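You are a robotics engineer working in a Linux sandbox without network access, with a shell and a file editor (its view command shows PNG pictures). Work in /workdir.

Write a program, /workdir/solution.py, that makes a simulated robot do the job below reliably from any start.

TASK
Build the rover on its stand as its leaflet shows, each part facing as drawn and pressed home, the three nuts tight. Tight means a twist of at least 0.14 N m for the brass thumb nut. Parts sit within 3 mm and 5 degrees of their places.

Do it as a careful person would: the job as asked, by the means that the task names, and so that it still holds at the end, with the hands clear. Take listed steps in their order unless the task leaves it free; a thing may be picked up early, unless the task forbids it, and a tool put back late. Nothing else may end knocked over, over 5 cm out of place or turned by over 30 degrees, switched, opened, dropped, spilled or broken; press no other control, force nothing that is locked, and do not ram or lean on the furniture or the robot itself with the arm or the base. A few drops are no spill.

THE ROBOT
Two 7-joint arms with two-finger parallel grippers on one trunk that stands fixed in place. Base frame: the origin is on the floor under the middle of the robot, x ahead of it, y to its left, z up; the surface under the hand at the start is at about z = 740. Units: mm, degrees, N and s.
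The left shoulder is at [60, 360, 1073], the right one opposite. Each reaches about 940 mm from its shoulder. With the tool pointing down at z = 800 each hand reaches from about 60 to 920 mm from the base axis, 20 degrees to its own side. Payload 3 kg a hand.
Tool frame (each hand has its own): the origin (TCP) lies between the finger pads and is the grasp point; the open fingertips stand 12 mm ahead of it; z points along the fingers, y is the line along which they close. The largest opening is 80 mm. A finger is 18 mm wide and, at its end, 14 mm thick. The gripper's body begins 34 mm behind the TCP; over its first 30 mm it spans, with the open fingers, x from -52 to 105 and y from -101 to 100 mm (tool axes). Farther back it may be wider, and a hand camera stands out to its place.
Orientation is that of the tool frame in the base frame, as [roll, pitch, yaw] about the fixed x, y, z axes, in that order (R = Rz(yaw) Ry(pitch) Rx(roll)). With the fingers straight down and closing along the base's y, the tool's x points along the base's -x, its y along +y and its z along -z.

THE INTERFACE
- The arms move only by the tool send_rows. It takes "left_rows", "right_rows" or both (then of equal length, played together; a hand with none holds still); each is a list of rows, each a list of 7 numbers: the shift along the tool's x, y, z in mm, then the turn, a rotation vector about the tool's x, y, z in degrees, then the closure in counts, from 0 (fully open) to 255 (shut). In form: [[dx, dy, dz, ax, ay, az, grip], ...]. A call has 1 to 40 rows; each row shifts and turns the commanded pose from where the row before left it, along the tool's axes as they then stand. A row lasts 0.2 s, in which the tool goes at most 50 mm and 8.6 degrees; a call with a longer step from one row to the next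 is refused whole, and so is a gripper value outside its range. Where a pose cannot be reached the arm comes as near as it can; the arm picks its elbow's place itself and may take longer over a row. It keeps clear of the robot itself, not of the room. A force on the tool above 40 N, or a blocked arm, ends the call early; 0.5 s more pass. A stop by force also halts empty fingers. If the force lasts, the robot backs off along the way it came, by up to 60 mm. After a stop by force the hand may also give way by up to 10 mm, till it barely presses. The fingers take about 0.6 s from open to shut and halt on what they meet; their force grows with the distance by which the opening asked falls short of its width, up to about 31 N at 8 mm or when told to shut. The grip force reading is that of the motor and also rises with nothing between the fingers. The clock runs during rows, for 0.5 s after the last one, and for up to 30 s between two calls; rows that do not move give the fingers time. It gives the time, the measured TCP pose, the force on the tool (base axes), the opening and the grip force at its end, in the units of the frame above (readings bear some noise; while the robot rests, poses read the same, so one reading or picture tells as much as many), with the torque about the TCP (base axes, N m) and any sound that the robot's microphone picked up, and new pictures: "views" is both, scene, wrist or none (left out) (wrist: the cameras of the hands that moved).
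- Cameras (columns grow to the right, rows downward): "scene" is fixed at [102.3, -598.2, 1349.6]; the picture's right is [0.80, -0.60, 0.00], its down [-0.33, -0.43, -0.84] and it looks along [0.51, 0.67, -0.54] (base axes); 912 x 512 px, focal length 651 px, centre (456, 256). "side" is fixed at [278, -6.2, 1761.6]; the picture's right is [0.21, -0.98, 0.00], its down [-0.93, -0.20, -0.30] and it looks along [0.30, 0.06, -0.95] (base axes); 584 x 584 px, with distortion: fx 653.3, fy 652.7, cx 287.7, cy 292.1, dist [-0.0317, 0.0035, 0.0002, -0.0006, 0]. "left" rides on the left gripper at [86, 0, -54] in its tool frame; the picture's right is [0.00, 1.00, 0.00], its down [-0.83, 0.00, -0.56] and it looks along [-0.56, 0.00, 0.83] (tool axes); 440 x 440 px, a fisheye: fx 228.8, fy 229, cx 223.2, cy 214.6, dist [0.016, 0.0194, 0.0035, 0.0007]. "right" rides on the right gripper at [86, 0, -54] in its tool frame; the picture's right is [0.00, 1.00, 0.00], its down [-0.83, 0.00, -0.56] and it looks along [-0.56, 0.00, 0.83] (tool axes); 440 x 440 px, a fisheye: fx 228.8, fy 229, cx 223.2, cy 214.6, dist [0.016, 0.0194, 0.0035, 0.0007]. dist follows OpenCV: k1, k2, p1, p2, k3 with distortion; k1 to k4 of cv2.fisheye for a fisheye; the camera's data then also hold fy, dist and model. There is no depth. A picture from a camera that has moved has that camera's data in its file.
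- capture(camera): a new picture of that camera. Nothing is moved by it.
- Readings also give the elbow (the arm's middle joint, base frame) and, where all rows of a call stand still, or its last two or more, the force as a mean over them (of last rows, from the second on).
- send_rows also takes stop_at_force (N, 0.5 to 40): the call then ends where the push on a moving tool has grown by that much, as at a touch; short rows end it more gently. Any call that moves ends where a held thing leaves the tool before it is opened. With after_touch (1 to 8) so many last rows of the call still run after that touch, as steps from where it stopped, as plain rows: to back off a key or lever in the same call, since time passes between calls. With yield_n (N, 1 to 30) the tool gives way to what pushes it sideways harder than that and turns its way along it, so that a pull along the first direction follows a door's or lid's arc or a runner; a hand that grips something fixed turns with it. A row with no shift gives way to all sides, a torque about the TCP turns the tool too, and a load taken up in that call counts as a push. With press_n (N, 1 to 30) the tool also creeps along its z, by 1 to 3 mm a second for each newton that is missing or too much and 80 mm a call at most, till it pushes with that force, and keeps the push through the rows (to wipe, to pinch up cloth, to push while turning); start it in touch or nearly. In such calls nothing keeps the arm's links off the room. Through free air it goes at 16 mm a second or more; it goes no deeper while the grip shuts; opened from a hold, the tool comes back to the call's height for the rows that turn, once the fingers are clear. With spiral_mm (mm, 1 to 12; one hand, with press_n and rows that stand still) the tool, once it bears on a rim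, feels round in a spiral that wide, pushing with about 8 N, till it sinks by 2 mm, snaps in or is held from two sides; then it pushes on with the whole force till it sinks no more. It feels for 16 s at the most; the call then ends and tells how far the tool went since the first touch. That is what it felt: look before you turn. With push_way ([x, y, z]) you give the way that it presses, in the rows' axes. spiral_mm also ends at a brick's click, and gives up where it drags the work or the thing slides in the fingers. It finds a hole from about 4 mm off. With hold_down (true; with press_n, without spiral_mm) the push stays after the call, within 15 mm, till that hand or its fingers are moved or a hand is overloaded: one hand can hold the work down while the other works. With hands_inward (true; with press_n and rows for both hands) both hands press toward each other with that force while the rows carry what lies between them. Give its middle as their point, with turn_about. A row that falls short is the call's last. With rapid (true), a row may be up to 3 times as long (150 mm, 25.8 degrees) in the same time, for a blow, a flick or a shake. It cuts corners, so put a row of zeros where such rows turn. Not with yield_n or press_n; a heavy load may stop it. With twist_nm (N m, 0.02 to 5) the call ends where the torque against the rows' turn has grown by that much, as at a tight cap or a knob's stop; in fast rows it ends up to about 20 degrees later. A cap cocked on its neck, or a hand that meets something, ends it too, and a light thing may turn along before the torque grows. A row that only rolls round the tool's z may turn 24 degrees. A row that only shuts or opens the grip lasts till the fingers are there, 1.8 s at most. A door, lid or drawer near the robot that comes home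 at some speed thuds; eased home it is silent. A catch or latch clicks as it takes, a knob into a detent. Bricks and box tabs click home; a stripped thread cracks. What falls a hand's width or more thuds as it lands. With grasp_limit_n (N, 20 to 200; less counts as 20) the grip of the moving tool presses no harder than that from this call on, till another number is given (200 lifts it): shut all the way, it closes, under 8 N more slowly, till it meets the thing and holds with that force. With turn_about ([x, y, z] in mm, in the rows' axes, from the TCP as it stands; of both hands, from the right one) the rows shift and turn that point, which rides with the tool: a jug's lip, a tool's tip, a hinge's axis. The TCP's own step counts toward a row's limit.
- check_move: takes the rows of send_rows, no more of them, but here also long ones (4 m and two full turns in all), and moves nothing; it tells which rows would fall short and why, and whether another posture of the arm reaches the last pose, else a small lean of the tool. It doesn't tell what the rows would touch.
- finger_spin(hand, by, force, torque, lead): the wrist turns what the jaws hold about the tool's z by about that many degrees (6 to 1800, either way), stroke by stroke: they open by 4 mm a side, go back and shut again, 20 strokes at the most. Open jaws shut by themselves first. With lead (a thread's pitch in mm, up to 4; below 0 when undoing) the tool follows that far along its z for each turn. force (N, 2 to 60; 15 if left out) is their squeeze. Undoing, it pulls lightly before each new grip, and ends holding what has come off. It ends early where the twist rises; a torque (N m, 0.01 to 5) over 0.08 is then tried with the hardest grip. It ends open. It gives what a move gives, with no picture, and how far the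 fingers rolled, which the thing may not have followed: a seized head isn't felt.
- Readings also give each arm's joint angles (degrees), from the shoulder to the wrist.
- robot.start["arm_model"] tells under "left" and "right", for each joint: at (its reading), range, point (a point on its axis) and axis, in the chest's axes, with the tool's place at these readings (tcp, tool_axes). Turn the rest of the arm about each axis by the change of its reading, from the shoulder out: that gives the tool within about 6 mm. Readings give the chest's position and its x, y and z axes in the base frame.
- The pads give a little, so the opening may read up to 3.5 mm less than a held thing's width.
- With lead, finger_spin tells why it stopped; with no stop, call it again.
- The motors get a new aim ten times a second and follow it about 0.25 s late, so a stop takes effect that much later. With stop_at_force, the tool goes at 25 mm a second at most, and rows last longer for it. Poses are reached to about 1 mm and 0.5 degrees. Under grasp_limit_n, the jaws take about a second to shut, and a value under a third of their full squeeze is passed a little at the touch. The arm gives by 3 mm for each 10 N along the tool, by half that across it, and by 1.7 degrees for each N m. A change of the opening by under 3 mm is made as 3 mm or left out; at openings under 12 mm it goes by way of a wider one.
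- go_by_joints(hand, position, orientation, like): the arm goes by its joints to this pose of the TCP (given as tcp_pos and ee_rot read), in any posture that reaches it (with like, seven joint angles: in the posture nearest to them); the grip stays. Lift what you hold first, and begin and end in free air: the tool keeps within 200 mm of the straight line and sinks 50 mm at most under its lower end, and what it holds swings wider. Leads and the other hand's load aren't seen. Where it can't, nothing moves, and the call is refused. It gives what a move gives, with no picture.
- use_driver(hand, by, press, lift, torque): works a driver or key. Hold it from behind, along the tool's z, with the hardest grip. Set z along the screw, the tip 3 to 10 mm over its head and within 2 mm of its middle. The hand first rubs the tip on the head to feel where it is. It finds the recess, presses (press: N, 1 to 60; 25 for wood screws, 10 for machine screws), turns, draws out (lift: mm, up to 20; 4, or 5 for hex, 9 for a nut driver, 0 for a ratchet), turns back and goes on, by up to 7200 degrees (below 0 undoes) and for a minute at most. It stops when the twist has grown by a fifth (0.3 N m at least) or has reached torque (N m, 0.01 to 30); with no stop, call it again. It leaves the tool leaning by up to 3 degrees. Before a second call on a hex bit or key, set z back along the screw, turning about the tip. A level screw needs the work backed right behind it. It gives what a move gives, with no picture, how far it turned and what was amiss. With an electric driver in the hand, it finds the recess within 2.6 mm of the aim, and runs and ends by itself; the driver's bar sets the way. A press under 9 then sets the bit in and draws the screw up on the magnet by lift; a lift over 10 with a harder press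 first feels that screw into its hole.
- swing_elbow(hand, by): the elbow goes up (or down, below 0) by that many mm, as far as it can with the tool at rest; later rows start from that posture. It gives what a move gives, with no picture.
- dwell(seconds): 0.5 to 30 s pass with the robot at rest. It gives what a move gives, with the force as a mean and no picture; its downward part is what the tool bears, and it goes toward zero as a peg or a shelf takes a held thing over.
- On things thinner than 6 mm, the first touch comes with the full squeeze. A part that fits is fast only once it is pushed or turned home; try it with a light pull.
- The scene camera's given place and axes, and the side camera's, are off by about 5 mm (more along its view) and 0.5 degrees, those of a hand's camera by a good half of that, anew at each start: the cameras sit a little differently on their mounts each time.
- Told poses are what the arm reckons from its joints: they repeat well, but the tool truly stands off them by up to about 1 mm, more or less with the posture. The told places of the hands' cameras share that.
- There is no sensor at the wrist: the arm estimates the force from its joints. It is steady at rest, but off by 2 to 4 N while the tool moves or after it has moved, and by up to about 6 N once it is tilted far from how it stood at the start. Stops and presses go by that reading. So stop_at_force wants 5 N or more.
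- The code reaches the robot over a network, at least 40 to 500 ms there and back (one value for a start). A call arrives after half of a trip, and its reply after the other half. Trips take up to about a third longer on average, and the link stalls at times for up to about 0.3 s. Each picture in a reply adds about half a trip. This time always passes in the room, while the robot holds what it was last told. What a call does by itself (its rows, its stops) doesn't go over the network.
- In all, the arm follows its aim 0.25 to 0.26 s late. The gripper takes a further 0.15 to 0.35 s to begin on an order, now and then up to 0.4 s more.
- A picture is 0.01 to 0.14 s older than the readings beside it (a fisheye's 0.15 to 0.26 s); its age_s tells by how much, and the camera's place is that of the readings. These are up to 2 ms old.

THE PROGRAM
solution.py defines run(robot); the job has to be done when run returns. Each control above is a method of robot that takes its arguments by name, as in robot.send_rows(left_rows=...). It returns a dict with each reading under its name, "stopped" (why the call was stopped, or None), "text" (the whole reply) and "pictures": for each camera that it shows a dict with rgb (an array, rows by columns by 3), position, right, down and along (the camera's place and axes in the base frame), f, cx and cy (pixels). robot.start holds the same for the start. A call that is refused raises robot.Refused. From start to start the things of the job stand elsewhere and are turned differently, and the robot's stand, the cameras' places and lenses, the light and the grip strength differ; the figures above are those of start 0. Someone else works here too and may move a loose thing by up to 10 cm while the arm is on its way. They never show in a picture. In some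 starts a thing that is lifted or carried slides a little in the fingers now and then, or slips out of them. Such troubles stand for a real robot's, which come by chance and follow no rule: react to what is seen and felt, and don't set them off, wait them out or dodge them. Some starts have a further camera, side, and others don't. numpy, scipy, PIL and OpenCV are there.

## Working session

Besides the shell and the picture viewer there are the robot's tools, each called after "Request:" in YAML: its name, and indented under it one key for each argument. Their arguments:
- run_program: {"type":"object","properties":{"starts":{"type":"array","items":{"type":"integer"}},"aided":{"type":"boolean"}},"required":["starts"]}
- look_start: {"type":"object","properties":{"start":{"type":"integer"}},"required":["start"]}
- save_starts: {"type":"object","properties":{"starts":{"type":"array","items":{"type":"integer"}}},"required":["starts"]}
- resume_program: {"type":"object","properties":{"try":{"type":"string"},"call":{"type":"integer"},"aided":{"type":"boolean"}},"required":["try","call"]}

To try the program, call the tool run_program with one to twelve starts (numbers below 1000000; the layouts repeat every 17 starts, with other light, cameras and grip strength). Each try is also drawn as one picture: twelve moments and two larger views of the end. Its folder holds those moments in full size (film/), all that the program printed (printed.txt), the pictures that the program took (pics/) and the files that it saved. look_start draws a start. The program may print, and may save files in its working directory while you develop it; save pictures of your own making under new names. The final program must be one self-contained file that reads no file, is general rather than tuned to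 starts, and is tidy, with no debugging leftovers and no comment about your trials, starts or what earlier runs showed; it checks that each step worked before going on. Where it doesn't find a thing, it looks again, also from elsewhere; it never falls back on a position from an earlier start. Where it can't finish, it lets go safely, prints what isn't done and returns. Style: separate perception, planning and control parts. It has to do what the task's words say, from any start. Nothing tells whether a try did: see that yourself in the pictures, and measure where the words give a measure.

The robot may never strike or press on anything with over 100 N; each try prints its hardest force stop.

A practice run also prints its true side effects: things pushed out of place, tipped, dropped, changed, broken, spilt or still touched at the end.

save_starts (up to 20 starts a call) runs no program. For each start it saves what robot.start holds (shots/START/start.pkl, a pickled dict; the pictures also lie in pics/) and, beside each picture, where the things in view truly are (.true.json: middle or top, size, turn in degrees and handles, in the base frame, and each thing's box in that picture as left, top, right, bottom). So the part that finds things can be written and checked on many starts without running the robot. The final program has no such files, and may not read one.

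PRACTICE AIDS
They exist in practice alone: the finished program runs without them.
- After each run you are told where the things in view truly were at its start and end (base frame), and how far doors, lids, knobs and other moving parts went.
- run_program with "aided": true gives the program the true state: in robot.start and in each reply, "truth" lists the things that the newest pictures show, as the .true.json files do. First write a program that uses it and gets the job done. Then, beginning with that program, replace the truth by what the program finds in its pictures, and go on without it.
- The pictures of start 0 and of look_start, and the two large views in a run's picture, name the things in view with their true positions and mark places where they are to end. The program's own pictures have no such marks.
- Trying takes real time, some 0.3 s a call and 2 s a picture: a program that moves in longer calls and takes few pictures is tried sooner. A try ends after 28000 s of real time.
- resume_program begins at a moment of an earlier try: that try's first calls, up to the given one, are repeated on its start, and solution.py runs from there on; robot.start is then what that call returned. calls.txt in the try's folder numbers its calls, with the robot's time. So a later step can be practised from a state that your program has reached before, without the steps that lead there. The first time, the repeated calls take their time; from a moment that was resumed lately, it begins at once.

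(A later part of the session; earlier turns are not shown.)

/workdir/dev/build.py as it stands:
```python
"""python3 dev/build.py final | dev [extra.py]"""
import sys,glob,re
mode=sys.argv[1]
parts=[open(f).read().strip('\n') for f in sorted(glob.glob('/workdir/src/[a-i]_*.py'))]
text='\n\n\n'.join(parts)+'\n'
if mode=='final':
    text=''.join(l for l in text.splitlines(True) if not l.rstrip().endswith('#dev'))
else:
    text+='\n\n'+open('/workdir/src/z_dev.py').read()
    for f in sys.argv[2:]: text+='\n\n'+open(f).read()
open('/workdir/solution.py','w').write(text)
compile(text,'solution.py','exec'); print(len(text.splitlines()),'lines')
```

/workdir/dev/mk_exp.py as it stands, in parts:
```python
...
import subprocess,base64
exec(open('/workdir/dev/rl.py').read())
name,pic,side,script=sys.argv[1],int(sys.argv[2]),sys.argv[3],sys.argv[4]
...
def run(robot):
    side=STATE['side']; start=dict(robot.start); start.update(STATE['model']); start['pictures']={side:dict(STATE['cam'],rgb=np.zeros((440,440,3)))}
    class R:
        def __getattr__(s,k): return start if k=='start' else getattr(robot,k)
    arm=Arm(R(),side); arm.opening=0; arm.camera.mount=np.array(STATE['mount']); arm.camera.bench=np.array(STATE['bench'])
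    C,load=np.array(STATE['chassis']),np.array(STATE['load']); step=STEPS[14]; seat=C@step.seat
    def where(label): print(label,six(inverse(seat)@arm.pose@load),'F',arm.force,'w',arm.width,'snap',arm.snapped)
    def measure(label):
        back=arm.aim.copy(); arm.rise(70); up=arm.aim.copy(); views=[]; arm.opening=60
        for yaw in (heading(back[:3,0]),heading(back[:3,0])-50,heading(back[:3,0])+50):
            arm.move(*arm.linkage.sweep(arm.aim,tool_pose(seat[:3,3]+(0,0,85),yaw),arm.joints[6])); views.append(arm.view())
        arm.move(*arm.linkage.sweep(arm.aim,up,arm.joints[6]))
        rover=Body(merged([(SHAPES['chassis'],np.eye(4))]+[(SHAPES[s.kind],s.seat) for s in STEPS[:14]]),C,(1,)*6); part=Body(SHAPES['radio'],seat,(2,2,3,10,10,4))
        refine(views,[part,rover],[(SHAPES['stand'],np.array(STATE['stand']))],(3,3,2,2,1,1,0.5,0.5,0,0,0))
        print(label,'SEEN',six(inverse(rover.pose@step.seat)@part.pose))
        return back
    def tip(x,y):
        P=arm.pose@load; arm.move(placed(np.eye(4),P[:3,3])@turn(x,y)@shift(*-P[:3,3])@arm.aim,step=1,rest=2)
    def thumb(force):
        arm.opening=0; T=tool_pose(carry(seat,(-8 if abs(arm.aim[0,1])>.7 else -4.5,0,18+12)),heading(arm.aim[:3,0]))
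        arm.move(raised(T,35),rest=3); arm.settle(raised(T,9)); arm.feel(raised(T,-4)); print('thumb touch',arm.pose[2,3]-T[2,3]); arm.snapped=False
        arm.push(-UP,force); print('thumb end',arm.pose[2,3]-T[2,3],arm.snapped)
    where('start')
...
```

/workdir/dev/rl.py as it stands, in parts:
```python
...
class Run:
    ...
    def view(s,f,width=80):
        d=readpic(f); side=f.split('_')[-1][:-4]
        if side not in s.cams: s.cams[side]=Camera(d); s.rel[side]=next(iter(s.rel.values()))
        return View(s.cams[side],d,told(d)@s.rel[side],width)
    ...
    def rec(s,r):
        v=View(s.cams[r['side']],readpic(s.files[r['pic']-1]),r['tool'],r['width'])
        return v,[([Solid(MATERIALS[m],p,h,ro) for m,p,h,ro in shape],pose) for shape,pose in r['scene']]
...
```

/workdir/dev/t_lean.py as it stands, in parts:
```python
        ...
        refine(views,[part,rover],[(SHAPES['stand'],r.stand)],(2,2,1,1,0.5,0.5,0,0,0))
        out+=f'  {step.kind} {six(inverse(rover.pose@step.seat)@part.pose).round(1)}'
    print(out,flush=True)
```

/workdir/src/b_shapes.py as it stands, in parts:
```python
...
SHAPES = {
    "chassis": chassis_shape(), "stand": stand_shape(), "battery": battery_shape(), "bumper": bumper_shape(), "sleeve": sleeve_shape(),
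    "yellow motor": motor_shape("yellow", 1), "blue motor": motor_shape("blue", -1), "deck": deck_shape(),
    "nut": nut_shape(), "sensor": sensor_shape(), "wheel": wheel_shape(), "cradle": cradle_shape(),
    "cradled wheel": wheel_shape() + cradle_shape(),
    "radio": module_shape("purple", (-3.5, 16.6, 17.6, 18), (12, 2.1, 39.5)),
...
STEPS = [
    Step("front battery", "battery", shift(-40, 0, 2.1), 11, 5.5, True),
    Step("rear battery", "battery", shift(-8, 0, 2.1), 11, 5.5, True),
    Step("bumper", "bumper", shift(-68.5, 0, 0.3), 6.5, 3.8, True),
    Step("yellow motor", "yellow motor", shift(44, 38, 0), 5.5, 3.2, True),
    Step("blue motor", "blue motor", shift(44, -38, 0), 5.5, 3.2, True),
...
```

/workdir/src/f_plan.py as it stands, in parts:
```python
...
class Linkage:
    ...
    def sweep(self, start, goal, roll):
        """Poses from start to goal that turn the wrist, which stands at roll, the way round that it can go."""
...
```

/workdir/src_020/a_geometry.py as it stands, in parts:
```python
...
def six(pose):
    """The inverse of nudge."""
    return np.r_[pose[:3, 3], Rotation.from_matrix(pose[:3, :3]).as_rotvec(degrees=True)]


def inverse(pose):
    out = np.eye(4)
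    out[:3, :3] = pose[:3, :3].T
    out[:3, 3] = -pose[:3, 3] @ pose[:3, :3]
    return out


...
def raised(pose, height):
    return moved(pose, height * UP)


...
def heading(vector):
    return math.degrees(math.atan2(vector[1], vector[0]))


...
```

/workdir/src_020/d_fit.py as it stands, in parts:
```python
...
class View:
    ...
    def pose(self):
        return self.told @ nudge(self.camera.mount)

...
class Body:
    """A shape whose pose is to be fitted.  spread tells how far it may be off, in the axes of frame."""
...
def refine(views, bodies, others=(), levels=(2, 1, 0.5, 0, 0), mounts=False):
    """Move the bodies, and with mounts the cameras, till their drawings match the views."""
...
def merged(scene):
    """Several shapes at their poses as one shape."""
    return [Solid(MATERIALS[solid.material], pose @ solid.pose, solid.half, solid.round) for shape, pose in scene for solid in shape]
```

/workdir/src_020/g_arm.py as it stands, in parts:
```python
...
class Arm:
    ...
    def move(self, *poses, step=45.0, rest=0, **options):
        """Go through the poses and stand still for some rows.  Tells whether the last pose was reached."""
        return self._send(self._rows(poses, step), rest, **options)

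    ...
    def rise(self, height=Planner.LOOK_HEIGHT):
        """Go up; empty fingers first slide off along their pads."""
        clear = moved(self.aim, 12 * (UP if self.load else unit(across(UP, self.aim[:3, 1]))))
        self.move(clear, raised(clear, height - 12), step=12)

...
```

Request:
run_program:
  starts: [213,196,206,189,204,207,198]

```text
start 213: the program ran to its end; ended at 664 s after 407 calls; force stops 0; side effects: none; picture: runs/022_start213/film.png
truly, at the start (base frame, mm): controller deck middle [825.0, 315.0, 750.0], turned 91.0 degrees; spacer sleeve middle [653.0, -211.0, 754.0], turned 83.0 degrees; spacer sleeve middle [736.0, 335.0, 754.0], turned -98.0 degrees; spacer sleeve middle [599.0, -74.0, 754.0], turned -107.0 degrees; yellow gear motor middle [828.0, 180.0, 751.0], turned 12.0 degrees; rover wheel middle [706.0, 195.0, 771.0], turned 0.0 degrees; battery middle [634.0, 282.0, 747.0], turned -103.0 degrees; blue gear motor middle [566.0, 134.0, 751.0], turned 161.0 degrees; rover wheel middle [706.0, -135.0, 771.0], turned -180.0 degrees; battery middle [585.0, 249.0, 747.0], turned -85.0 degrees; brass thumb nut middle [739.0, 126.0, 748.0], turned -150.0 degrees; brass thumb nut middle [630.0, -149.0, 748.0], turned 150.0 degrees; brass thumb nut middle [607.0, 25.0, 748.0], turned -137.0 degrees; driver module middle [879.0, 193.0, 750.0], turned -162.0 degrees; radio module middle [644.0, -78.0, 760.0], turned -45.0 degrees; range sensor middle [712.0, -62.0, 754.0], turned -113.0 degrees
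truly, at the end (base frame, mm): controller deck middle [797.0, 30.0, 808.0], turned -90.0 degrees; spacer sleeve middle [757.0, -11.0, 784.0], turned 146.0 degrees; spacer sleeve middle [839.0, 31.0, 784.0], turned 93.0 degrees; spacer sleeve middle [757.0, 71.0, 784.0], turned -150.0 degrees; yellow gear motor middle [828.0, 180.0, 751.0], turned 12.0 degrees; rover wheel middle [706.0, 195.0, 771.0], turned 0.0 degrees; battery middle [634.0, 282.0, 747.0], turned -103.0 degrees; blue gear motor middle [566.0, 134.0, 751.0], turned 161.0 degrees; rover wheel middle [706.0, -135.0, 771.0], turned -180.0 degrees; battery middle [585.0, 249.0, 747.0], turned -85.0 degrees; brass thumb nut middle [739.0, 126.0, 748.0], turned -150.0 degrees; brass thumb nut middle [630.0, -149.0, 748.0], turned 150.0 degrees; brass thumb nut middle [756.0, 71.0, 809.0], turned -170.0 degrees; driver module middle [879.0, 193.0, 750.0], turned -162.0 degrees; radio module middle [809.0, -3.0, 821.0], turned -90.0 degrees; range sensor middle [712.0, -62.0, 754.0], turned -113.0 degrees
Not done: front battery, rear battery, bumper, yellow motor, blue motor, rear nut, right nut, sensor, driver module, left wheel, right wheel ().

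start 196: the program ran to its end; ended at 643 s after 381 calls; force stops 0; side effects: none; picture: runs/022_start196/film.png
truly, at the start (base frame, mm): controller deck middle [825.0, 315.0, 750.0], turned 91.0 degrees; spacer sleeve middle [653.0, -211.0, 754.0], turned 83.0 degrees; spacer sleeve middle [736.0, 335.0, 754.0], turned -98.0 degrees; spacer sleeve middle [599.0, -74.0, 754.0], turned -107.0 degrees; yellow gear motor middle [828.0, 180.0, 751.0], turned 12.0 degrees; rover wheel middle [706.0, 195.0, 771.0], turned 0.0 degrees; battery middle [634.0, 282.0, 747.0], turned -103.0 degrees; blue gear motor middle [566.0, 134.0, 751.0], turned 161.0 degrees; rover wheel middle [706.0, -135.0, 771.0], turned -180.0 degrees; battery middle [585.0, 249.0, 747.0], turned -85.0 degrees; brass thumb nut middle [739.0, 126.0, 748.0], turned -150.0 degrees; brass thumb nut middle [630.0, -149.0, 748.0], turned 150.0 degrees; brass thumb nut middle [607.0, 25.0, 748.0], turned -137.0 degrees; driver module middle [879.0, 193.0, 750.0], turned -162.0 degrees; radio module middle [644.0, -78.0, 760.0], turned -45.0 degrees; range sensor middle [712.0, -62.0, 754.0], turned -113.0 degrees
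truly, at the end (base frame, mm): controller deck middle [796.0, 31.0, 808.0], turned -90.0 degrees; spacer sleeve middle [756.0, -10.0, 784.0], turned 134.0 degrees; spacer sleeve middle [838.0, 31.0, 784.0], turned 91.0 degrees; spacer sleeve middle [756.0, 72.0, 784.0], turned -148.0 degrees; yellow gear motor middle [828.0, 180.0, 751.0], turned 12.0 degrees; rover wheel middle [706.0, 195.0, 771.0], turned 0.0 degrees; battery middle [634.0, 282.0, 747.0], turned -103.0 degrees; blue gear motor middle [566.0, 134.0, 751.0], turned 161.0 degrees; rover wheel middle [706.0, -135.0, 771.0], turned -180.0 degrees; battery middle [585.0, 249.0, 747.0], turned -85.0 degrees; brass thumb nut middle [739.0, 126.0, 748.0], turned -150.0 degrees; brass thumb nut middle [630.0, -149.0, 748.0], turned 150.0 degrees; brass thumb nut middle [756.0, 72.0, 809.0], turned -166.0 degrees; driver module middle [879.0, 193.0, 750.0], turned -162.0 degrees; radio module middle [808.0, -2.0, 821.0], turned -90.0 degrees; range sensor middle [712.0, -62.0, 754.0], turned -113.0 degrees
setback [292] radio module the part isn't where it was
Not done: front battery, rear battery, bumper, yellow motor, blue motor, rear nut, right nut, sensor, driver module, left wheel, right wheel (the part isn't where it was).

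start 206: the program ran to its end; ended at 998 s after 579 calls; force stops 0; side effects: none; picture: runs/022_start206/film.png
truly, at the start (base frame, mm): controller deck middle [844.0, 175.0, 750.0], turned 173.0 degrees; spacer sleeve middle [799.0, 83.0, 754.0], turned 176.0 degrees; spacer sleeve middle [641.0, -123.0, 754.0], turned -46.0 degrees; spacer sleeve middle [805.0, -231.0, 754.0], turned -3.0 degrees; yellow gear motor middle [606.0, 165.0, 751.0], turned -86.0 degrees; rover wheel middle [706.0, 145.0, 771.0], turned 0.0 degrees; battery middle [678.0, 252.0, 747.0], turned -101.0 degrees; blue gear motor middle [784.0, -125.0, 751.0], turned 72.0 degrees; rover wheel middle [706.0, -185.0, 771.0], turned -180.0 degrees; battery middle [583.0, 258.0, 747.0], turned -110.0 degrees; brass thumb nut middle [605.0, -235.0, 748.0], turned -30.0 degrees; brass thumb nut middle [615.0, 24.0, 748.0], turned 51.0 degrees; brass thumb nut middle [691.0, 79.0, 748.0], turned -8.0 degrees; driver module middle [870.0, -121.0, 750.0], turned 104.0 degrees; radio module middle [704.0, -132.0, 760.0], turned -136.0 degrees; range sensor middle [829.0, -299.0, 754.0], turned -139.0 degrees
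truly, at the end (base frame, mm): controller deck middle [796.0, -20.0, 808.0], turned -89.0 degrees; spacer sleeve middle [756.0, 21.0, 784.0], turned 87.0 degrees; spacer sleeve middle [839.0, -19.0, 784.0], turned 76.0 degrees; spacer sleeve middle [757.0, -61.0, 784.0], turned 57.0 degrees; yellow gear motor middle [606.0, 165.0, 751.0], turned -86.0 degrees; rover wheel middle [706.0, 145.0, 771.0], turned 0.0 degrees; battery middle [678.0, 252.0, 747.0], turned -101.0 degrees; blue gear motor middle [784.0, -125.0, 751.0], turned 72.0 degrees; rover wheel middle [706.0, -185.0, 771.0], turned -180.0 degrees; battery middle [583.0, 258.0, 747.0], turned -110.0 degrees; brass thumb nut middle [605.0, -235.0, 748.0], turned -30.0 degrees; brass thumb nut middle [756.0, 21.0, 809.0], turned 28.0 degrees; brass thumb nut middle [691.0, 79.0, 748.0], turned -8.0 degrees; driver module middle [870.0, -121.0, 750.0], turned 104.0 degrees; radio module middle [809.0, -52.0, 821.0], turned -89.0 degrees; range sensor middle [829.0, -299.0, 754.0], turned -139.0 degrees
setback [348] radio module the part isn't where it was
setback [439] radio module the part doesn't go in
Not done: front battery, rear battery, bumper, yellow motor, blue motor, rear nut, right nut, sensor, driver module, left wheel, right wheel (the part doesn't go in).

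start 189: the program ran to its end; ended at 695 s after 437 calls; force stops 0; side effects: none; picture: runs/022_start189/film.png
truly, at the start (base frame, mm): controller deck middle [844.0, 175.0, 750.0], turned 173.0 degrees; spacer sleeve middle [799.0, 83.0, 754.0], turned 175.0 degrees; spacer sleeve middle [641.0, -123.0, 754.0], turned -46.0 degrees; spacer sleeve middle [805.0, -231.0, 754.0], turned -3.0 degrees; yellow gear motor middle [607.0, 165.0, 751.0], turned -86.0 degrees; rover wheel middle [706.0, 145.0, 771.0], turned 0.0 degrees; battery middle [678.0, 252.0, 747.0], turned -101.0 degrees; blue gear motor middle [784.0, -126.0, 751.0], turned 72.0 degrees; rover wheel middle [706.0, -185.0, 771.0], turned -180.0 degrees; battery middle [583.0, 258.0, 747.0], turned -110.0 degrees; brass thumb nut middle [605.0, -235.0, 748.0], turned -30.0 degrees; brass thumb nut middle [615.0, 24.0, 748.0], turned 51.0 degrees; brass thumb nut middle [691.0, 79.0, 748.0], turned -8.0 degrees; driver module middle [870.0, -122.0, 750.0], turned 104.0 degrees; radio module middle [704.0, -132.0, 760.0], turned -137.0 degrees; range sensor middle [829.0, -300.0, 754.0], turned -139.0 degrees
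truly, at the end (base frame, mm): controller deck middle [796.0, -19.0, 808.0], turned -90.0 degrees; spacer sleeve middle [756.0, 21.0, 784.0], turned 152.0 degrees; spacer sleeve middle [839.0, -19.0, 784.0], turned 76.0 degrees; spacer sleeve middle [757.0, -61.0, 784.0], turned 56.0 degrees; yellow gear motor middle [607.0, 165.0, 751.0], turned -86.0 degrees; rover wheel middle [706.0, 145.0, 771.0], turned 0.0 degrees; battery middle [678.0, 252.0, 747.0], turned -101.0 degrees; blue gear motor middle [784.0, -126.0, 751.0], turned 72.0 degrees; rover wheel middle [706.0, -185.0, 771.0], turned -180.0 degrees; battery middle [583.0, 258.0, 747.0], turned -110.0 degrees; brass thumb nut middle [605.0, -235.0, 748.0], turned -30.0 degrees; brass thumb nut middle [756.0, 21.0, 809.0], turned 9.0 degrees; brass thumb nut middle [691.0, 79.0, 748.0], turned -8.0 degrees; driver module middle [870.0, -122.0, 750.0], turned 104.0 degrees; radio module middle [809.0, -52.0, 821.0], turned -90.0 degrees; range sensor middle [829.0, -300.0, 754.0], turned -139.0 degrees
Not done: front battery, rear battery, bumper, yellow motor, blue motor, rear nut, right nut, sensor, driver module, left wheel, right wheel ().

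start 204: the program ran to its end; ended at 610 s after 392 calls; force stops 0; side effects: none; picture: runs/022_start204/film.png
truly, at the start (base frame, mm): controller deck middle [739.0, 272.0, 750.0], turned -91.0 degrees; spacer sleeve middle [620.0, -192.0, 754.0], turned -126.0 degrees; spacer sleeve middle [525.0, 17.0, 754.0], turned -173.0 degrees; spacer sleeve middle [548.0, 172.0, 754.0], turned 18.0 degrees; yellow gear motor middle [613.0, 308.0, 751.0], turned 98.0 degrees; rover wheel middle [606.0, 195.0, 771.0], turned 0.0 degrees; battery middle [539.0, 302.0, 747.0], turned -74.0 degrees; blue gear motor middle [493.0, -108.0, 751.0], turned -42.0 degrees; rover wheel middle [606.0, -135.0, 771.0], turned -180.0 degrees; battery middle [475.0, 159.0, 747.0], turned -117.0 degrees; brass thumb nut middle [751.0, -111.0, 748.0], turned -59.0 degrees; brass thumb nut middle [491.0, -251.0, 748.0], turned 114.0 degrees; brass thumb nut middle [685.0, -128.0, 748.0], turned -168.0 degrees; driver module middle [757.0, -258.0, 750.0], turned -96.0 degrees; radio module middle [574.0, -77.0, 760.0], turned 115.0 degrees; range sensor middle [518.0, 91.0, 754.0], turned -136.0 degrees
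truly, at the end (base frame, mm): controller deck middle [697.0, 30.0, 808.0], turned -90.0 degrees; spacer sleeve middle [656.0, 71.0, 784.0], turned -109.0 degrees; spacer sleeve middle [739.0, 30.0, 784.0], turned -158.0 degrees; spacer sleeve middle [656.0, -11.0, 784.0], turned 57.0 degrees; yellow gear motor middle [613.0, 308.0, 751.0], turned 98.0 degrees; rover wheel middle [606.0, 195.0, 771.0], turned 0.0 degrees; battery middle [539.0, 302.0, 747.0], turned -74.0 degrees; blue gear motor middle [493.0, -108.0, 751.0], turned -42.0 degrees; rover wheel middle [606.0, -135.0, 771.0], turned -180.0 degrees; battery middle [475.0, 159.0, 747.0], turned -117.0 degrees; brass thumb nut middle [751.0, -111.0, 748.0], turned -59.0 degrees; brass thumb nut middle [491.0, -251.0, 748.0], turned 114.0 degrees; brass thumb nut middle [656.0, 71.0, 809.0], turned -128.0 degrees; driver module middle [757.0, -258.0, 750.0], turned -96.0 degrees; radio module middle [709.0, -3.0, 821.0], turned -90.0 degrees; range sensor middle [518.0, 91.0, 754.0], turned -136.0 degrees
Not done: front battery, rear battery, bumper, yellow motor, blue motor, rear nut, right nut, sensor, driver module, left wheel, right wheel ().

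start 207: the program ran to its end; ended at 615 s after 383 calls; force stops 0; side effects: none; picture: runs/022_start207/film.png
truly, at the start (base frame, mm): controller deck middle [766.0, 197.0, 750.0], turned 109.0 degrees; spacer sleeve middle [539.0, -133.0, 754.0], turned -3.0 degrees; spacer sleeve middle [594.0, -91.0, 754.0], turned -38.0 degrees; spacer sleeve middle [723.0, -154.0, 754.0], turned 165.0 degrees; yellow gear motor middle [637.0, 233.0, 751.0], turned -78.0 degrees; rover wheel middle [656.0, 95.0, 771.0], turned 0.0 degrees; battery middle [664.0, 155.0, 747.0], turned -73.0 degrees; blue gear motor middle [575.0, -12.0, 751.0], turned -152.0 degrees; rover wheel middle [656.0, -235.0, 771.0], turned -180.0 degrees; battery middle [551.0, 195.0, 747.0], turned -97.0 degrees; brass thumb nut middle [556.0, 79.0, 748.0], turned 156.0 degrees; brass thumb nut middle [524.0, -192.0, 748.0], turned -92.0 degrees; brass thumb nut middle [678.0, -330.0, 748.0], turned -107.0 degrees; driver module middle [768.0, -202.0, 750.0], turned 128.0 degrees; radio module middle [799.0, -326.0, 760.0], turned 70.0 degrees; range sensor middle [769.0, 77.0, 754.0], turned -89.0 degrees
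truly, at the end (base frame, mm): controller deck middle [747.0, -70.0, 808.0], turned -90.0 degrees; spacer sleeve middle [789.0, -69.0, 784.0], turned 104.0 degrees; spacer sleeve middle [706.0, -29.0, 784.0], turned -57.0 degrees; spacer sleeve middle [707.0, -110.0, 784.0], turned -36.0 degrees; yellow gear motor middle [637.0, 233.0, 751.0], turned -78.0 degrees; rover wheel middle [656.0, 95.0, 771.0], turned 0.0 degrees; battery middle [664.0, 155.0, 747.0], turned -73.0 degrees; blue gear motor middle [575.0, -12.0, 751.0], turned -152.0 degrees; rover wheel middle [656.0, -235.0, 771.0], turned -180.0 degrees; battery middle [551.0, 195.0, 747.0], turned -97.0 degrees; brass thumb nut middle [556.0, 79.0, 748.0], turned 156.0 degrees; brass thumb nut middle [524.0, -192.0, 748.0], turned -92.0 degrees; brass thumb nut middle [706.0, -28.0, 809.0], turned -82.0 degrees; driver module middle [768.0, -202.0, 750.0], turned 128.0 degrees; radio module middle [759.0, -102.0, 821.0], turned -90.0 degrees; range sensor middle [769.0, 77.0, 754.0], turned -89.0 degrees
Not done: front battery, rear battery, bumper, yellow motor, blue motor, rear nut, right nut, sensor, driver module, left wheel, right wheel ().

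start 198: the program ran to its end; ended at 824 s after 481 calls; force stops 0; side effects: none; picture: runs/022_start198/film.png
truly, at the start (base frame, mm): controller deck middle [749.0, 146.0, 750.0], turned 0.0 degrees; spacer sleeve middle [517.0, 177.0, 754.0], turned 7.0 degrees; spacer sleeve middle [461.0, 96.0, 754.0], turned -178.0 degrees; spacer sleeve middle [511.0, -294.0, 754.0], turned 7.0 degrees; yellow gear motor middle [643.0, 197.0, 751.0], turned -135.0 degrees; rover wheel middle [606.0, 95.0, 771.0], turned 0.0 degrees; battery middle [520.0, 57.0, 747.0], turned -122.0 degrees; blue gear motor middle [552.0, -374.0, 751.0], turned -13.0 degrees; rover wheel middle [606.0, -235.0, 771.0], turned -180.0 degrees; battery middle [467.0, 203.0, 747.0], turned -73.0 degrees; brass thumb nut middle [543.0, -122.0, 748.0], turned -100.0 degrees; brass thumb nut middle [628.0, -171.0, 748.0], turned -58.0 degrees; brass thumb nut middle [688.0, -220.0, 748.0], turned -72.0 degrees; driver module middle [519.0, -10.0, 750.0], turned 43.0 degrees; radio module middle [529.0, -221.0, 760.0], turned -148.0 degrees; range sensor middle [631.0, -326.0, 754.0], turned -116.0 degrees
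truly, at the end (base frame, mm): controller deck middle [697.0, -69.0, 808.0], turned -89.0 degrees; spacer sleeve middle [657.0, -110.0, 784.0], turned -67.0 degrees; spacer sleeve middle [739.0, -69.0, 784.0], turned -105.0 degrees; spacer sleeve middle [656.0, -28.0, 784.0], turned 84.0 degrees; yellow gear motor middle [643.0, 197.0, 751.0], turned -135.0 degrees; rover wheel middle [606.0, 95.0, 771.0], turned 0.0 degrees; battery middle [520.0, 57.0, 747.0], turned -122.0 degrees; blue gear motor middle [552.0, -374.0, 751.0], turned -13.0 degrees; rover wheel middle [606.0, -235.0, 771.0], turned -180.0 degrees; battery middle [467.0, 203.0, 747.0], turned -73.0 degrees; brass thumb nut middle [543.0, -122.0, 748.0], turned -100.0 degrees; brass thumb nut middle [628.0, -171.0, 748.0], turned -58.0 degrees; brass thumb nut middle [656.0, -29.0, 809.0], turned -60.0 degrees; driver module middle [519.0, -10.0, 750.0], turned 43.0 degrees; radio module middle [709.0, -102.0, 821.0], turned -90.0 degrees; range sensor middle [631.0, -326.0, 754.0], turned -116.0 degrees
setback [138] deck the part isn't between the fingers
setback [144] deck the part isn't where it was
setback [366] radio module the part doesn't go in
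Not done: front battery, rear battery, bumper, yellow motor, blue motor, rear nut, right nut, sensor, driver module, left wheel, right wheel (the part doesn't go in).
```

```bash
cd /workdir && for s in 213 196 206 189 204 207 198; do echo == $s; grep -E 'felt radio|spiral radio|pressed radio|TIPPED|lean |\] press |bore|SETBACK' runs/022_start$s/log.txt | sed -E 's/^\[[0-9]+ t=[0-9]+\] +//; s/ module//; s/ +/ /g' | cut -c1-80 | tr '\n' '|' | cut -c1-900; echo; done
```

```text
== 213
felt radio 6.79|spiral radio 6.31 lateral [-0.9 -0.4 6.3] False|felt radio 6.26|spiral radio 4.37 lateral [0.6 1.1 4.4] False|TIPPED (np.int64(-8), 1.2332001460194082)|pressed radio 0.16 True|lean radio [ 0.1 -0.5 1.1 -5. -0.2 -0.4]|press 4.54 right [ -4.1 -0. 32.2 0. 162. 0. ]|bore at 0.90|lean radio [ 0.1 -0.2 0.7 -0.4 -1.1 -0.2]|

== 196
SETBACK the part isn't where it was|felt radio 6.30|spiral radio 3.89 lateral [0.3 0.7 3.9] False|TIPPED (np.int64(-8), -0.49769132115570525)|pressed radio -0.05 True|lean radio [-0. -0.7 1.3 -6.2 0. -0.1]|press 5.30 right [ -5.7 -0. 32.6 0. 156. 0. ]|bore at 1.08|lean radio [ 0. -0.3 0.8 -0.6 -0.1 0.1]|

== 206
SETBACK the part isn't where it was|felt radio 6.51|spiral radio 6.53 lateral [-0.6 -0.5 6.5] False|felt radio 6.51|spiral radio 6.72 lateral [-0.7 -1.4 6.7] False|felt radio 6.41|spiral radio 5.12 lateral [-0.7 -2.1 5.1] False|SETBACK the part doesn't go in|felt radio 6.71|spiral radio 7.03 lateral [-0.7 0. 7. ] False|felt radio 6.70|spiral radio 6.55 lateral [-1. 0.2 6.6] False|felt radio 5.41|spiral radio 4.73 lateral [-0.8 0.2 4.7] False|TIPPED (np.int64(8), -0.669377242635802)|pressed radio 1.02 True|lean radio [ 0.2 -0.1 1.8 7.9 -0.8 0.1]|press 4.21 right [ -9. -0. 30. 0. 180. 0.]|bore at 0.70|lean radio [ 0.3 -0.4 0.9 -0.6 -0.5 -0. ]|

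== 189
felt radio 5.20|spiral radio 4.70 lateral [0.9 0.5 4.7] False|TIPPED (np.int64(-8), -2.1561749779421753)|pressed radio 0.34 True|lean radio [-0. -0.7 1.6 -7.5 -1.3 -0.7]|press 4.17 right [ -9. -0. 30. 0. 180. 0.]|bore at 1.50|lean radio [ 0.2 -0.3 0.3 -0.4 -0.5 -0.8]|

== 204
felt radio 4.92|spiral radio 4.62 lateral [-0.9 0. 4.6] False|TIPPED (np.int64(8), 1.8718506478185946)|pressed radio 0.20 True|lean radio [ 0.3 0.1 -0.1 7. -0. -0. ]|press 0.18 left [ -4.5 -0. 30. 0. 180. 0. ]|bore at 1.22|lean radio [ 0.4 -0.3 -0.6 0.4 -0.3 -0.1]|

== 207
felt radio 6.84|spiral radio 6.60 lateral [-2.1 -0.6 6.6] False|felt radio 8.50|spiral radio 4.93 lateral [-2. -0.6 4.9] False|TIPPED (np.int64(-8), -0.031058068962517282)|pressed radio 0.12 True|lean radio [ 0.7 -0.8 1.5 -7.2 -1. 0.2]|press 0.17 right [ -4.5 -0. 30. 0. 180. 0. ]|bore at 1.39|lean radio [ 0.5 -0.5 0.5 -0.5 -0.4 0.3]|

== 198
SETBACK the part isn't between the fingers|SETBACK the part isn't where it was|felt radio 6.61|spiral radio 7.41 lateral [-0.3 -5.1 7.4] False|felt radio 6.11|spiral radio 6.62 lateral [-0.3 -1.4 6.6] False|felt radio 6.61|spiral radio 6.92 lateral [-0.5 -1.5 6.9] False|SETBACK the part doesn't go in|felt radio 6.90|spiral radio 7.21 lateral [-0.3 -1.3 7.2] False|felt radio 6.60|spiral radio 4.40 lateral [-0.1 -1.1 4.4] False|TIPPED (np.int64(-8), 1.9294087284844226)|pressed radio 0.32 True|lean radio [ 0.7 -0.6 0.3 -5.7 -0.8 -0.4]|press 0.17 right [ -4.5 -0. 30. 0. 180. 0. ]|bore at 2.31|lean radio [ 0.6 -0.4 0.4 0.4 -1.2 -0.6]|
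```

```bash
cd /workdir && cat > dev/t_lean2.py <<'EOF'
exec(open('/workdir/dev/rl.py').read())
for name in sys.argv[1:]:
    r=Run(name); recs=[x for x in r.R if x['label']=='rover'][-1:]
    if not recs: continue
    k=recs[0]['pic']; rec=recs[0]
    views=[r.view(f,rec['width']) for f in r.files[k-3:k]]
    out=name[9:]
    for step in (STEPS[2],STEPS[15],STEPS[16]):
        others=merged([(SHAPES['chassis'],np.eye(4))]+[(SHAPES[s.kind],s.seat) for s in STEPS if s is not step])
        C=rec['scene'][0][1]
        rover=Body(others,C,(1,)*6); part=Body(SHAPES[step.kind],C@step.seat,(1,1,1,6,0 if step.kind=='wheel' else 6,6))
        refine(views,[part,rover],[(SHAPES['stand'],r.stand)],(2,1,1,0.5,0,0))
        out+=f'  {step.kind} {six(inverse(rover.pose@step.seat)@part.pose).round(1)}'
    print(re.sub(' +',' ',out),flush=True)
EOF
(python3 dev/t_lean2.py $(ls runs | grep -E '^019_') > /tmp/lean_a.txt 2>&1 &) ; python3 dev/t_lean2.py $(ls runs | grep -E '^020_') > /tmp/lean_b.txt 2>&1; sleep 4; cat /tmp/lean_a.txt /tmp/lean_b.txt
```

```text
190 bumper [-0.1 -0.5 0.7 -0.6 2.1 0.1] wheel [-0.6 -0.7 -2.1 -0.5 -0.2 0.8] wheel [ 0.2 -0.4 -1.9 0.4 0.1 -1. ]
191 bumper [ 0.5 -0.4 0.5 -0.4 0.3 0.5] wheel [-0. -0.6 -2.6 -0.8 -0.2 1.3] wheel [-0.2 0.2 -1.6 0.3 0.1 -0.2]
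192 bumper [-0.1 -0.7 0.3 -1.3 3.1 0.5] wheel [-0.1 -0. -2.7 0.5 -0.2 0.4] wheel [-0.1 0.3 -1.8 0.4 0.1 -0.5]
193 bumper [ 0.2 -0.3 0.8 0.3 1.6 0.2] wheel [-0.3 -0.5 -2.7 -0.5 -0.2 1. ] wheel [-0.2 -0.1 -1.5 0.1 0.1 -0.8]
194 bumper [ 0.3 -0.3 0.7 -0.9 3. 0.5] wheel [-0.4 -0.3 -2.7 -0.1 -0.2 0.5] wheel [ 0. 0.6 -2.6 0.7 0.2 -0.3]
195 bumper [ 0.7 -0.7 0.9 -1.2 0.2 0.7] wheel [-0.1 -0.9 -2.6 -0.9 -0.1 0.9] wheel [-0.2 -0.1 -1.9 0.2 0.1 -1. ]
197 bumper [-0.5 -0.6 0.2 -1.3 4. 0.4] wheel [-0.5 -0.1 -1.6 -0.3 -0.1 0.3] wheel [ 0.2 0.1 -2.2 1. 0.1 -0.2]
198 bumper [-0.7 -0.4 0.2 -0.5 4.7 0.6] wheel [-0.3 -0.3 -2.4 0. -0.2 1. ] wheel [ 0.1 -0. -2. 0.9 0.1 -0.4]
199 bumper [ 0.2 -0.2 0.2 -0.7 2.4 0.3] wheel [ 0. 0.2 -2. 0.5 -0.1 0.3] wheel [-0.2 0.7 -1.5 0.6 0.1 -0. ]
200 bumper [-0. -0.5 0.1 -0.7 2. 0.6] wheel [-0.5 -0.5 -2.5 -0.2 -0.2 0.7] wheel [-0.1 -0.1 -1.7 0.4 0.1 -0.6]
201 bumper [ 0.6 -0.6 0.4 -0.9 1. 0.7] wheel [-0. -0.1 -2.6 -0. -0.2 0.8] wheel [-0.2 0.2 -1.8 0.3 0.1 -0.7]
202 bumper [ 0.6 -0.5 0.7 -0.7 1.2 0.5] wheel [ 0.1 -0.1 -2.5 -0.4 -0.2 1.2] wheel [-0.5 0.1 -1.9 0.4 0.1 -0.7]
203 bumper [ 0.6 -0.5 0.9 -0.9 0.9 0.7] wheel [-0.3 -0.8 -2.7 -0.9 -0.2 1. ] wheel [ 0.1 -0.1 -2.1 -0. 0.1 -0.4]
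204 bumper [ 0.1 -0.6 0.1 -0.7 2.1 0.3] wheel [-0.2 -0.4 -2.8 -0.3 -0.2 0.5] wheel [ 0. 0.5 -2. 0.7 0.1 0.1]
205 bumper [-0.7 -0.3 0. -0.1 2.8 -0.1] wheel [-0.5 -0.9 -1.6 -0.5 -0.1 1.2] wheel [ 0.1 -0.3 -1.8 0.9 0.1 -0.5]
206 bumper [ 1.2 -0.6 0.4 -1.8 -1.6 0.6] wheel [ 0.2 -0.1 -1.4 -0.4 -0.1 1.2] wheel [-0.4 0.6 -1.8 1.9 0.1 0.1]
207 bumper [ 0.3 -0.6 0.4 -1.3 0.9 0.6] wheel [-0.1 -0.9 -3.1 -0.4 -0.2 1. ] wheel [-0. 0.3 -1.2 0.1 0.1 -0.1]
208 bumper [ 1.1 -0.7 0.8 -1.2 -0.4 0.7] wheel [ 0.7 -0.1 -2.6 -0.4 -0.1 1.2] wheel [-0.6 0.1 -2.1 -0.2 0.1 -0.7]
209 bumper [ 0.4 -0.4 0.5 -0.8 0.5 0.3] wheel [-0.4 -0.6 -2.1 -1. -0.1 0.7] wheel [-0.3 -0.6 -2.2 0.4 0.1 -1.1]
210 bumper [-0.6 -0.5 0.3 -0.5 4. 0.3] wheel [-0.3 -0.3 -2.5 -0.1 -0.2 0.8] wheel [ 0.1 0.1 -1.7 0.7 0.1 -0.3]
211 bumper [ 0.5 -0.6 0.5 -0.6 0.7 0.1] wheel [-0. -0.6 -2.2 -0.6 -0.2 0.9] wheel [-0.2 -0.3 -1.9 0.2 0.1 -0.9]
212 bumper [-1.5 -0.3 0.7 -0.1 2.8 0.3] wheel [-0.7 -1.2 -2.1 0.1 -0.1 1.2] wheel [ 0.5 -0.4 -1.5 1.2 0.1 -0.6]
213 bumper [ 1.2 -0.7 -0. -0.9 -2.4 0.4] wheel [ 0.2 0.8 -1.5 0.9 -0.1 -0.8] wheel [-0.1 1. -2. 1.9 0.1 0.8]
214 bumper [-0.9 -0.5 0.5 -0.7 2. 0.4] wheel [-0.7 -1. -1.4 -0.3 -0.1 0.9] wheel [ 0.3 -0.4 -1.5 1.3 0.1 -0.4]
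```

```bash
cd /workdir && for r in 019_start198 019_start197 020_start213; do grep -E 'take bumper|bumper|pic .* hover' runs/$r/log.txt | grep -B1 -A4 'felt bumper' | cut -c1-120; done; python3 - <<'EOF'
s=open('/workdir/dev/mk_exp.py').read()
s=s.replace("step=STEPS[14]","step=STEPS[2]").replace("STEPS[:14]","STEPS[:2]").replace("SHAPES['radio']","SHAPES['bumper']").replace("arm.opening=0; arm.camera","arm.opening=arm.width; arm.camera")
s=s.replace("for yaw in (heading(back[:3,0]),heading(back[:3,0])-50,heading(back[:3,0])+50):","for yaw in (110,180,250):").replace("(0,0,85)","(0,0,60)").replace("arm.rise(70)","arm.rise(20)")
s=s.replace("(-8 if abs(arm.aim[0,1])>.7 else -4.5,0,18+12)),heading(arm.aim[:3,0]))","(0,0,17+12)),180)").replace("arm.move(raised(T,35),rest=3)","arm.move(*arm.linkage.sweep(arm.aim,raised(T,35),arm.joints[6]),rest=3)").replace("print('thumb end',arm.pose[2,3]-T[2,3],arm.snapped)","print('thumb end',arm.pose[2,3]-T[2,3],arm.snapped); arm.rise(40)")
open('/workdir/dev/mk_exp2.py','w').write(s)
EOF
```

```text
[174 t=308]     pic 37 hover
[180 t=319]   felt bumper 4.12
[181 t=325]   spiral bumper 1.04 lateral [-0.8  0.7  1. ] False
[186 t=332]   pressed bumper -0.26 True
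[190 t=337] seat bumper 0.95 [0.  0.  0.8] rover [-0.5  0.4  0.   0.1  0.   0. ]
[190 t=337] DONE bumper True
[127 t=203]     pic 28 hover
[134 t=213]   felt bumper 5.44
[135 t=221]   spiral bumper 1.13 lateral [-1.3  1.   1.1] False
[139 t=226]   pressed bumper 0.13 True
[143 t=230] seat bumper 0.91 [ 0.4 -0.1  0.2] rover [-0.4 -0.1  0.  -0.  -0.   0.2]
[143 t=230] DONE bumper True
[121 t=192]     pic 27 hover
[126 t=200]   felt bumper 5.40
[127 t=210]   spiral bumper 1.19 lateral [-0.8 -1.6  1.2] False
[132 t=217]   pressed bumper -0.31 True
[136 t=221] seat bumper 0.99 [-0.2 -0.1  0.6] rover [-0.  -2.4  0.1  0.  -0.1  0.1]
[136 t=221] DONE bumper True
```

```bash
cd /workdir && sed -n '/^\[18[6-9] /p' runs/019_start198/log.txt | cut -c1-90; python3 dev/mk_exp2.py 019_start198 37 $(grep -E '^\[186 ' runs/019_start198/log.txt | head -1 | grep -q '\. l' && echo left || echo right) "measure('before');;thumb((14,24));;measure('after thumb')"
```

```text
[186 t=332]    . l n=4  [611.5 -68.7 789.2] yaw=1 err=0.1/0.1 w=55.2 F [-0.2 -0.1  1.4] T 
[186 t=332]   pressed bumper -0.26 True
[187 t=334]    . l n=2  [611.5 -68.7 789.2] yaw=1 err=0.1/0.1 w=60.3 F [ 0.  -0.5  0.9] T 
[188 t=336]    . l n=5  [611.1 -68.6 848.8] yaw=1 err=0.6/0.1 w=60.3 F [ 0.3 -0.6  0.1] T 
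[189 t=337]    . l n=1  [611.2 -68.6 848.8] yaw=1 err=0.6/0.1 w=60.3 F [ 0.2 -0.8  0.4] T 
2477 lines
```

Request:
resume_program:
  try: "019_start198"
  call: 189

```text
start 198: the program ran to its end; ended at 397 s after 32 calls; force stops 0; side effects: none; picture: runs/023_start198/film.png
truly, at the start (base frame, mm): controller deck middle [749.0, 146.0, 750.0], turned 0.0 degrees; spacer sleeve middle [517.0, 177.0, 754.0], turned 7.0 degrees; spacer sleeve middle [461.0, 96.0, 754.0], turned -178.0 degrees; spacer sleeve middle [511.0, -294.0, 754.0], turned 7.0 degrees; yellow gear motor middle [643.0, 197.0, 751.0], turned -135.0 degrees; rover wheel middle [606.0, 95.0, 771.0], turned 0.0 degrees; battery middle [520.0, 57.0, 747.0], turned -122.0 degrees; blue gear motor middle [552.0, -374.0, 751.0], turned -13.0 degrees; rover wheel middle [606.0, -235.0, 771.0], turned -180.0 degrees; battery middle [467.0, 203.0, 747.0], turned -73.0 degrees; brass thumb nut middle [543.0, -122.0, 748.0], turned -100.0 degrees; brass thumb nut middle [628.0, -171.0, 748.0], turned -58.0 degrees; brass thumb nut middle [688.0, -220.0, 748.0], turned -72.0 degrees; driver module middle [519.0, -10.0, 750.0], turned 43.0 degrees; radio module middle [529.0, -221.0, 760.0], turned -148.0 degrees; range sensor middle [631.0, -326.0, 754.0], turned -116.0 degrees
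truly, at the end (base frame, mm): controller deck middle [749.0, 146.0, 750.0], turned 0.0 degrees; spacer sleeve middle [517.0, 177.0, 754.0], turned 7.0 degrees; spacer sleeve middle [461.0, 96.0, 754.0], turned -178.0 degrees; spacer sleeve middle [511.0, -294.0, 754.0], turned 7.0 degrees; yellow gear motor middle [643.0, 197.0, 751.0], turned -135.0 degrees; rover wheel middle [606.0, 95.0, 771.0], turned 0.0 degrees; battery middle [673.0, -70.0, 780.0], turned -90.0 degrees; blue gear motor middle [552.0, -374.0, 751.0], turned -13.0 degrees; rover wheel middle [606.0, -235.0, 771.0], turned -180.0 degrees; battery middle [640.0, -70.0, 779.0], turned -90.0 degrees; brass thumb nut middle [543.0, -122.0, 748.0], turned -100.0 degrees; brass thumb nut middle [628.0, -171.0, 748.0], turned -58.0 degrees; brass thumb nut middle [688.0, -220.0, 748.0], turned -72.0 degrees; driver module middle [519.0, -10.0, 750.0], turned 43.0 degrees; radio module middle [529.0, -221.0, 760.0], turned -148.0 degrees; range sensor middle [631.0, -326.0, 754.0], turned -116.0 degrees
start [-1.   0.6 59.2  0.3  0.3  0.7] F [ 0.2 -0.8  0.4] w 60.3 snap False
before SEEN [ 0.3  0.1  0.5 -0.1 -1.1  0.3]
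thumb touch 0.900000000000091
thumb end 0.8000000000000682 False
after thumb SEEN [ 0.3  0.1  0.6 -0.1 -1.3  0.4]
```

```bash
cd /workdir; cp -r src src_024; python3 dev/build.py final; python3 dev/names.py; wc solution.py; ls runs | tail -5
```

```text
2385 lines
unused globals ['LIKENESS', 'material', 'run']
unused methods []
unknown attrs ['Refused', 'align_vectors', 'as_matrix', 'as_rotvec', 'at', 'capture', 'default_rng', 'finger_spin', 'from_euler', 'from_matrix', 'go_by_joints', 'integers', 'lru_cache', 'send_rows', 'suppress', 'uniform', 'vertices']
long lines 0
  2385  14542 121282 solution.py
022_start204
022_start206
022_start207
022_start213
023_start198
```

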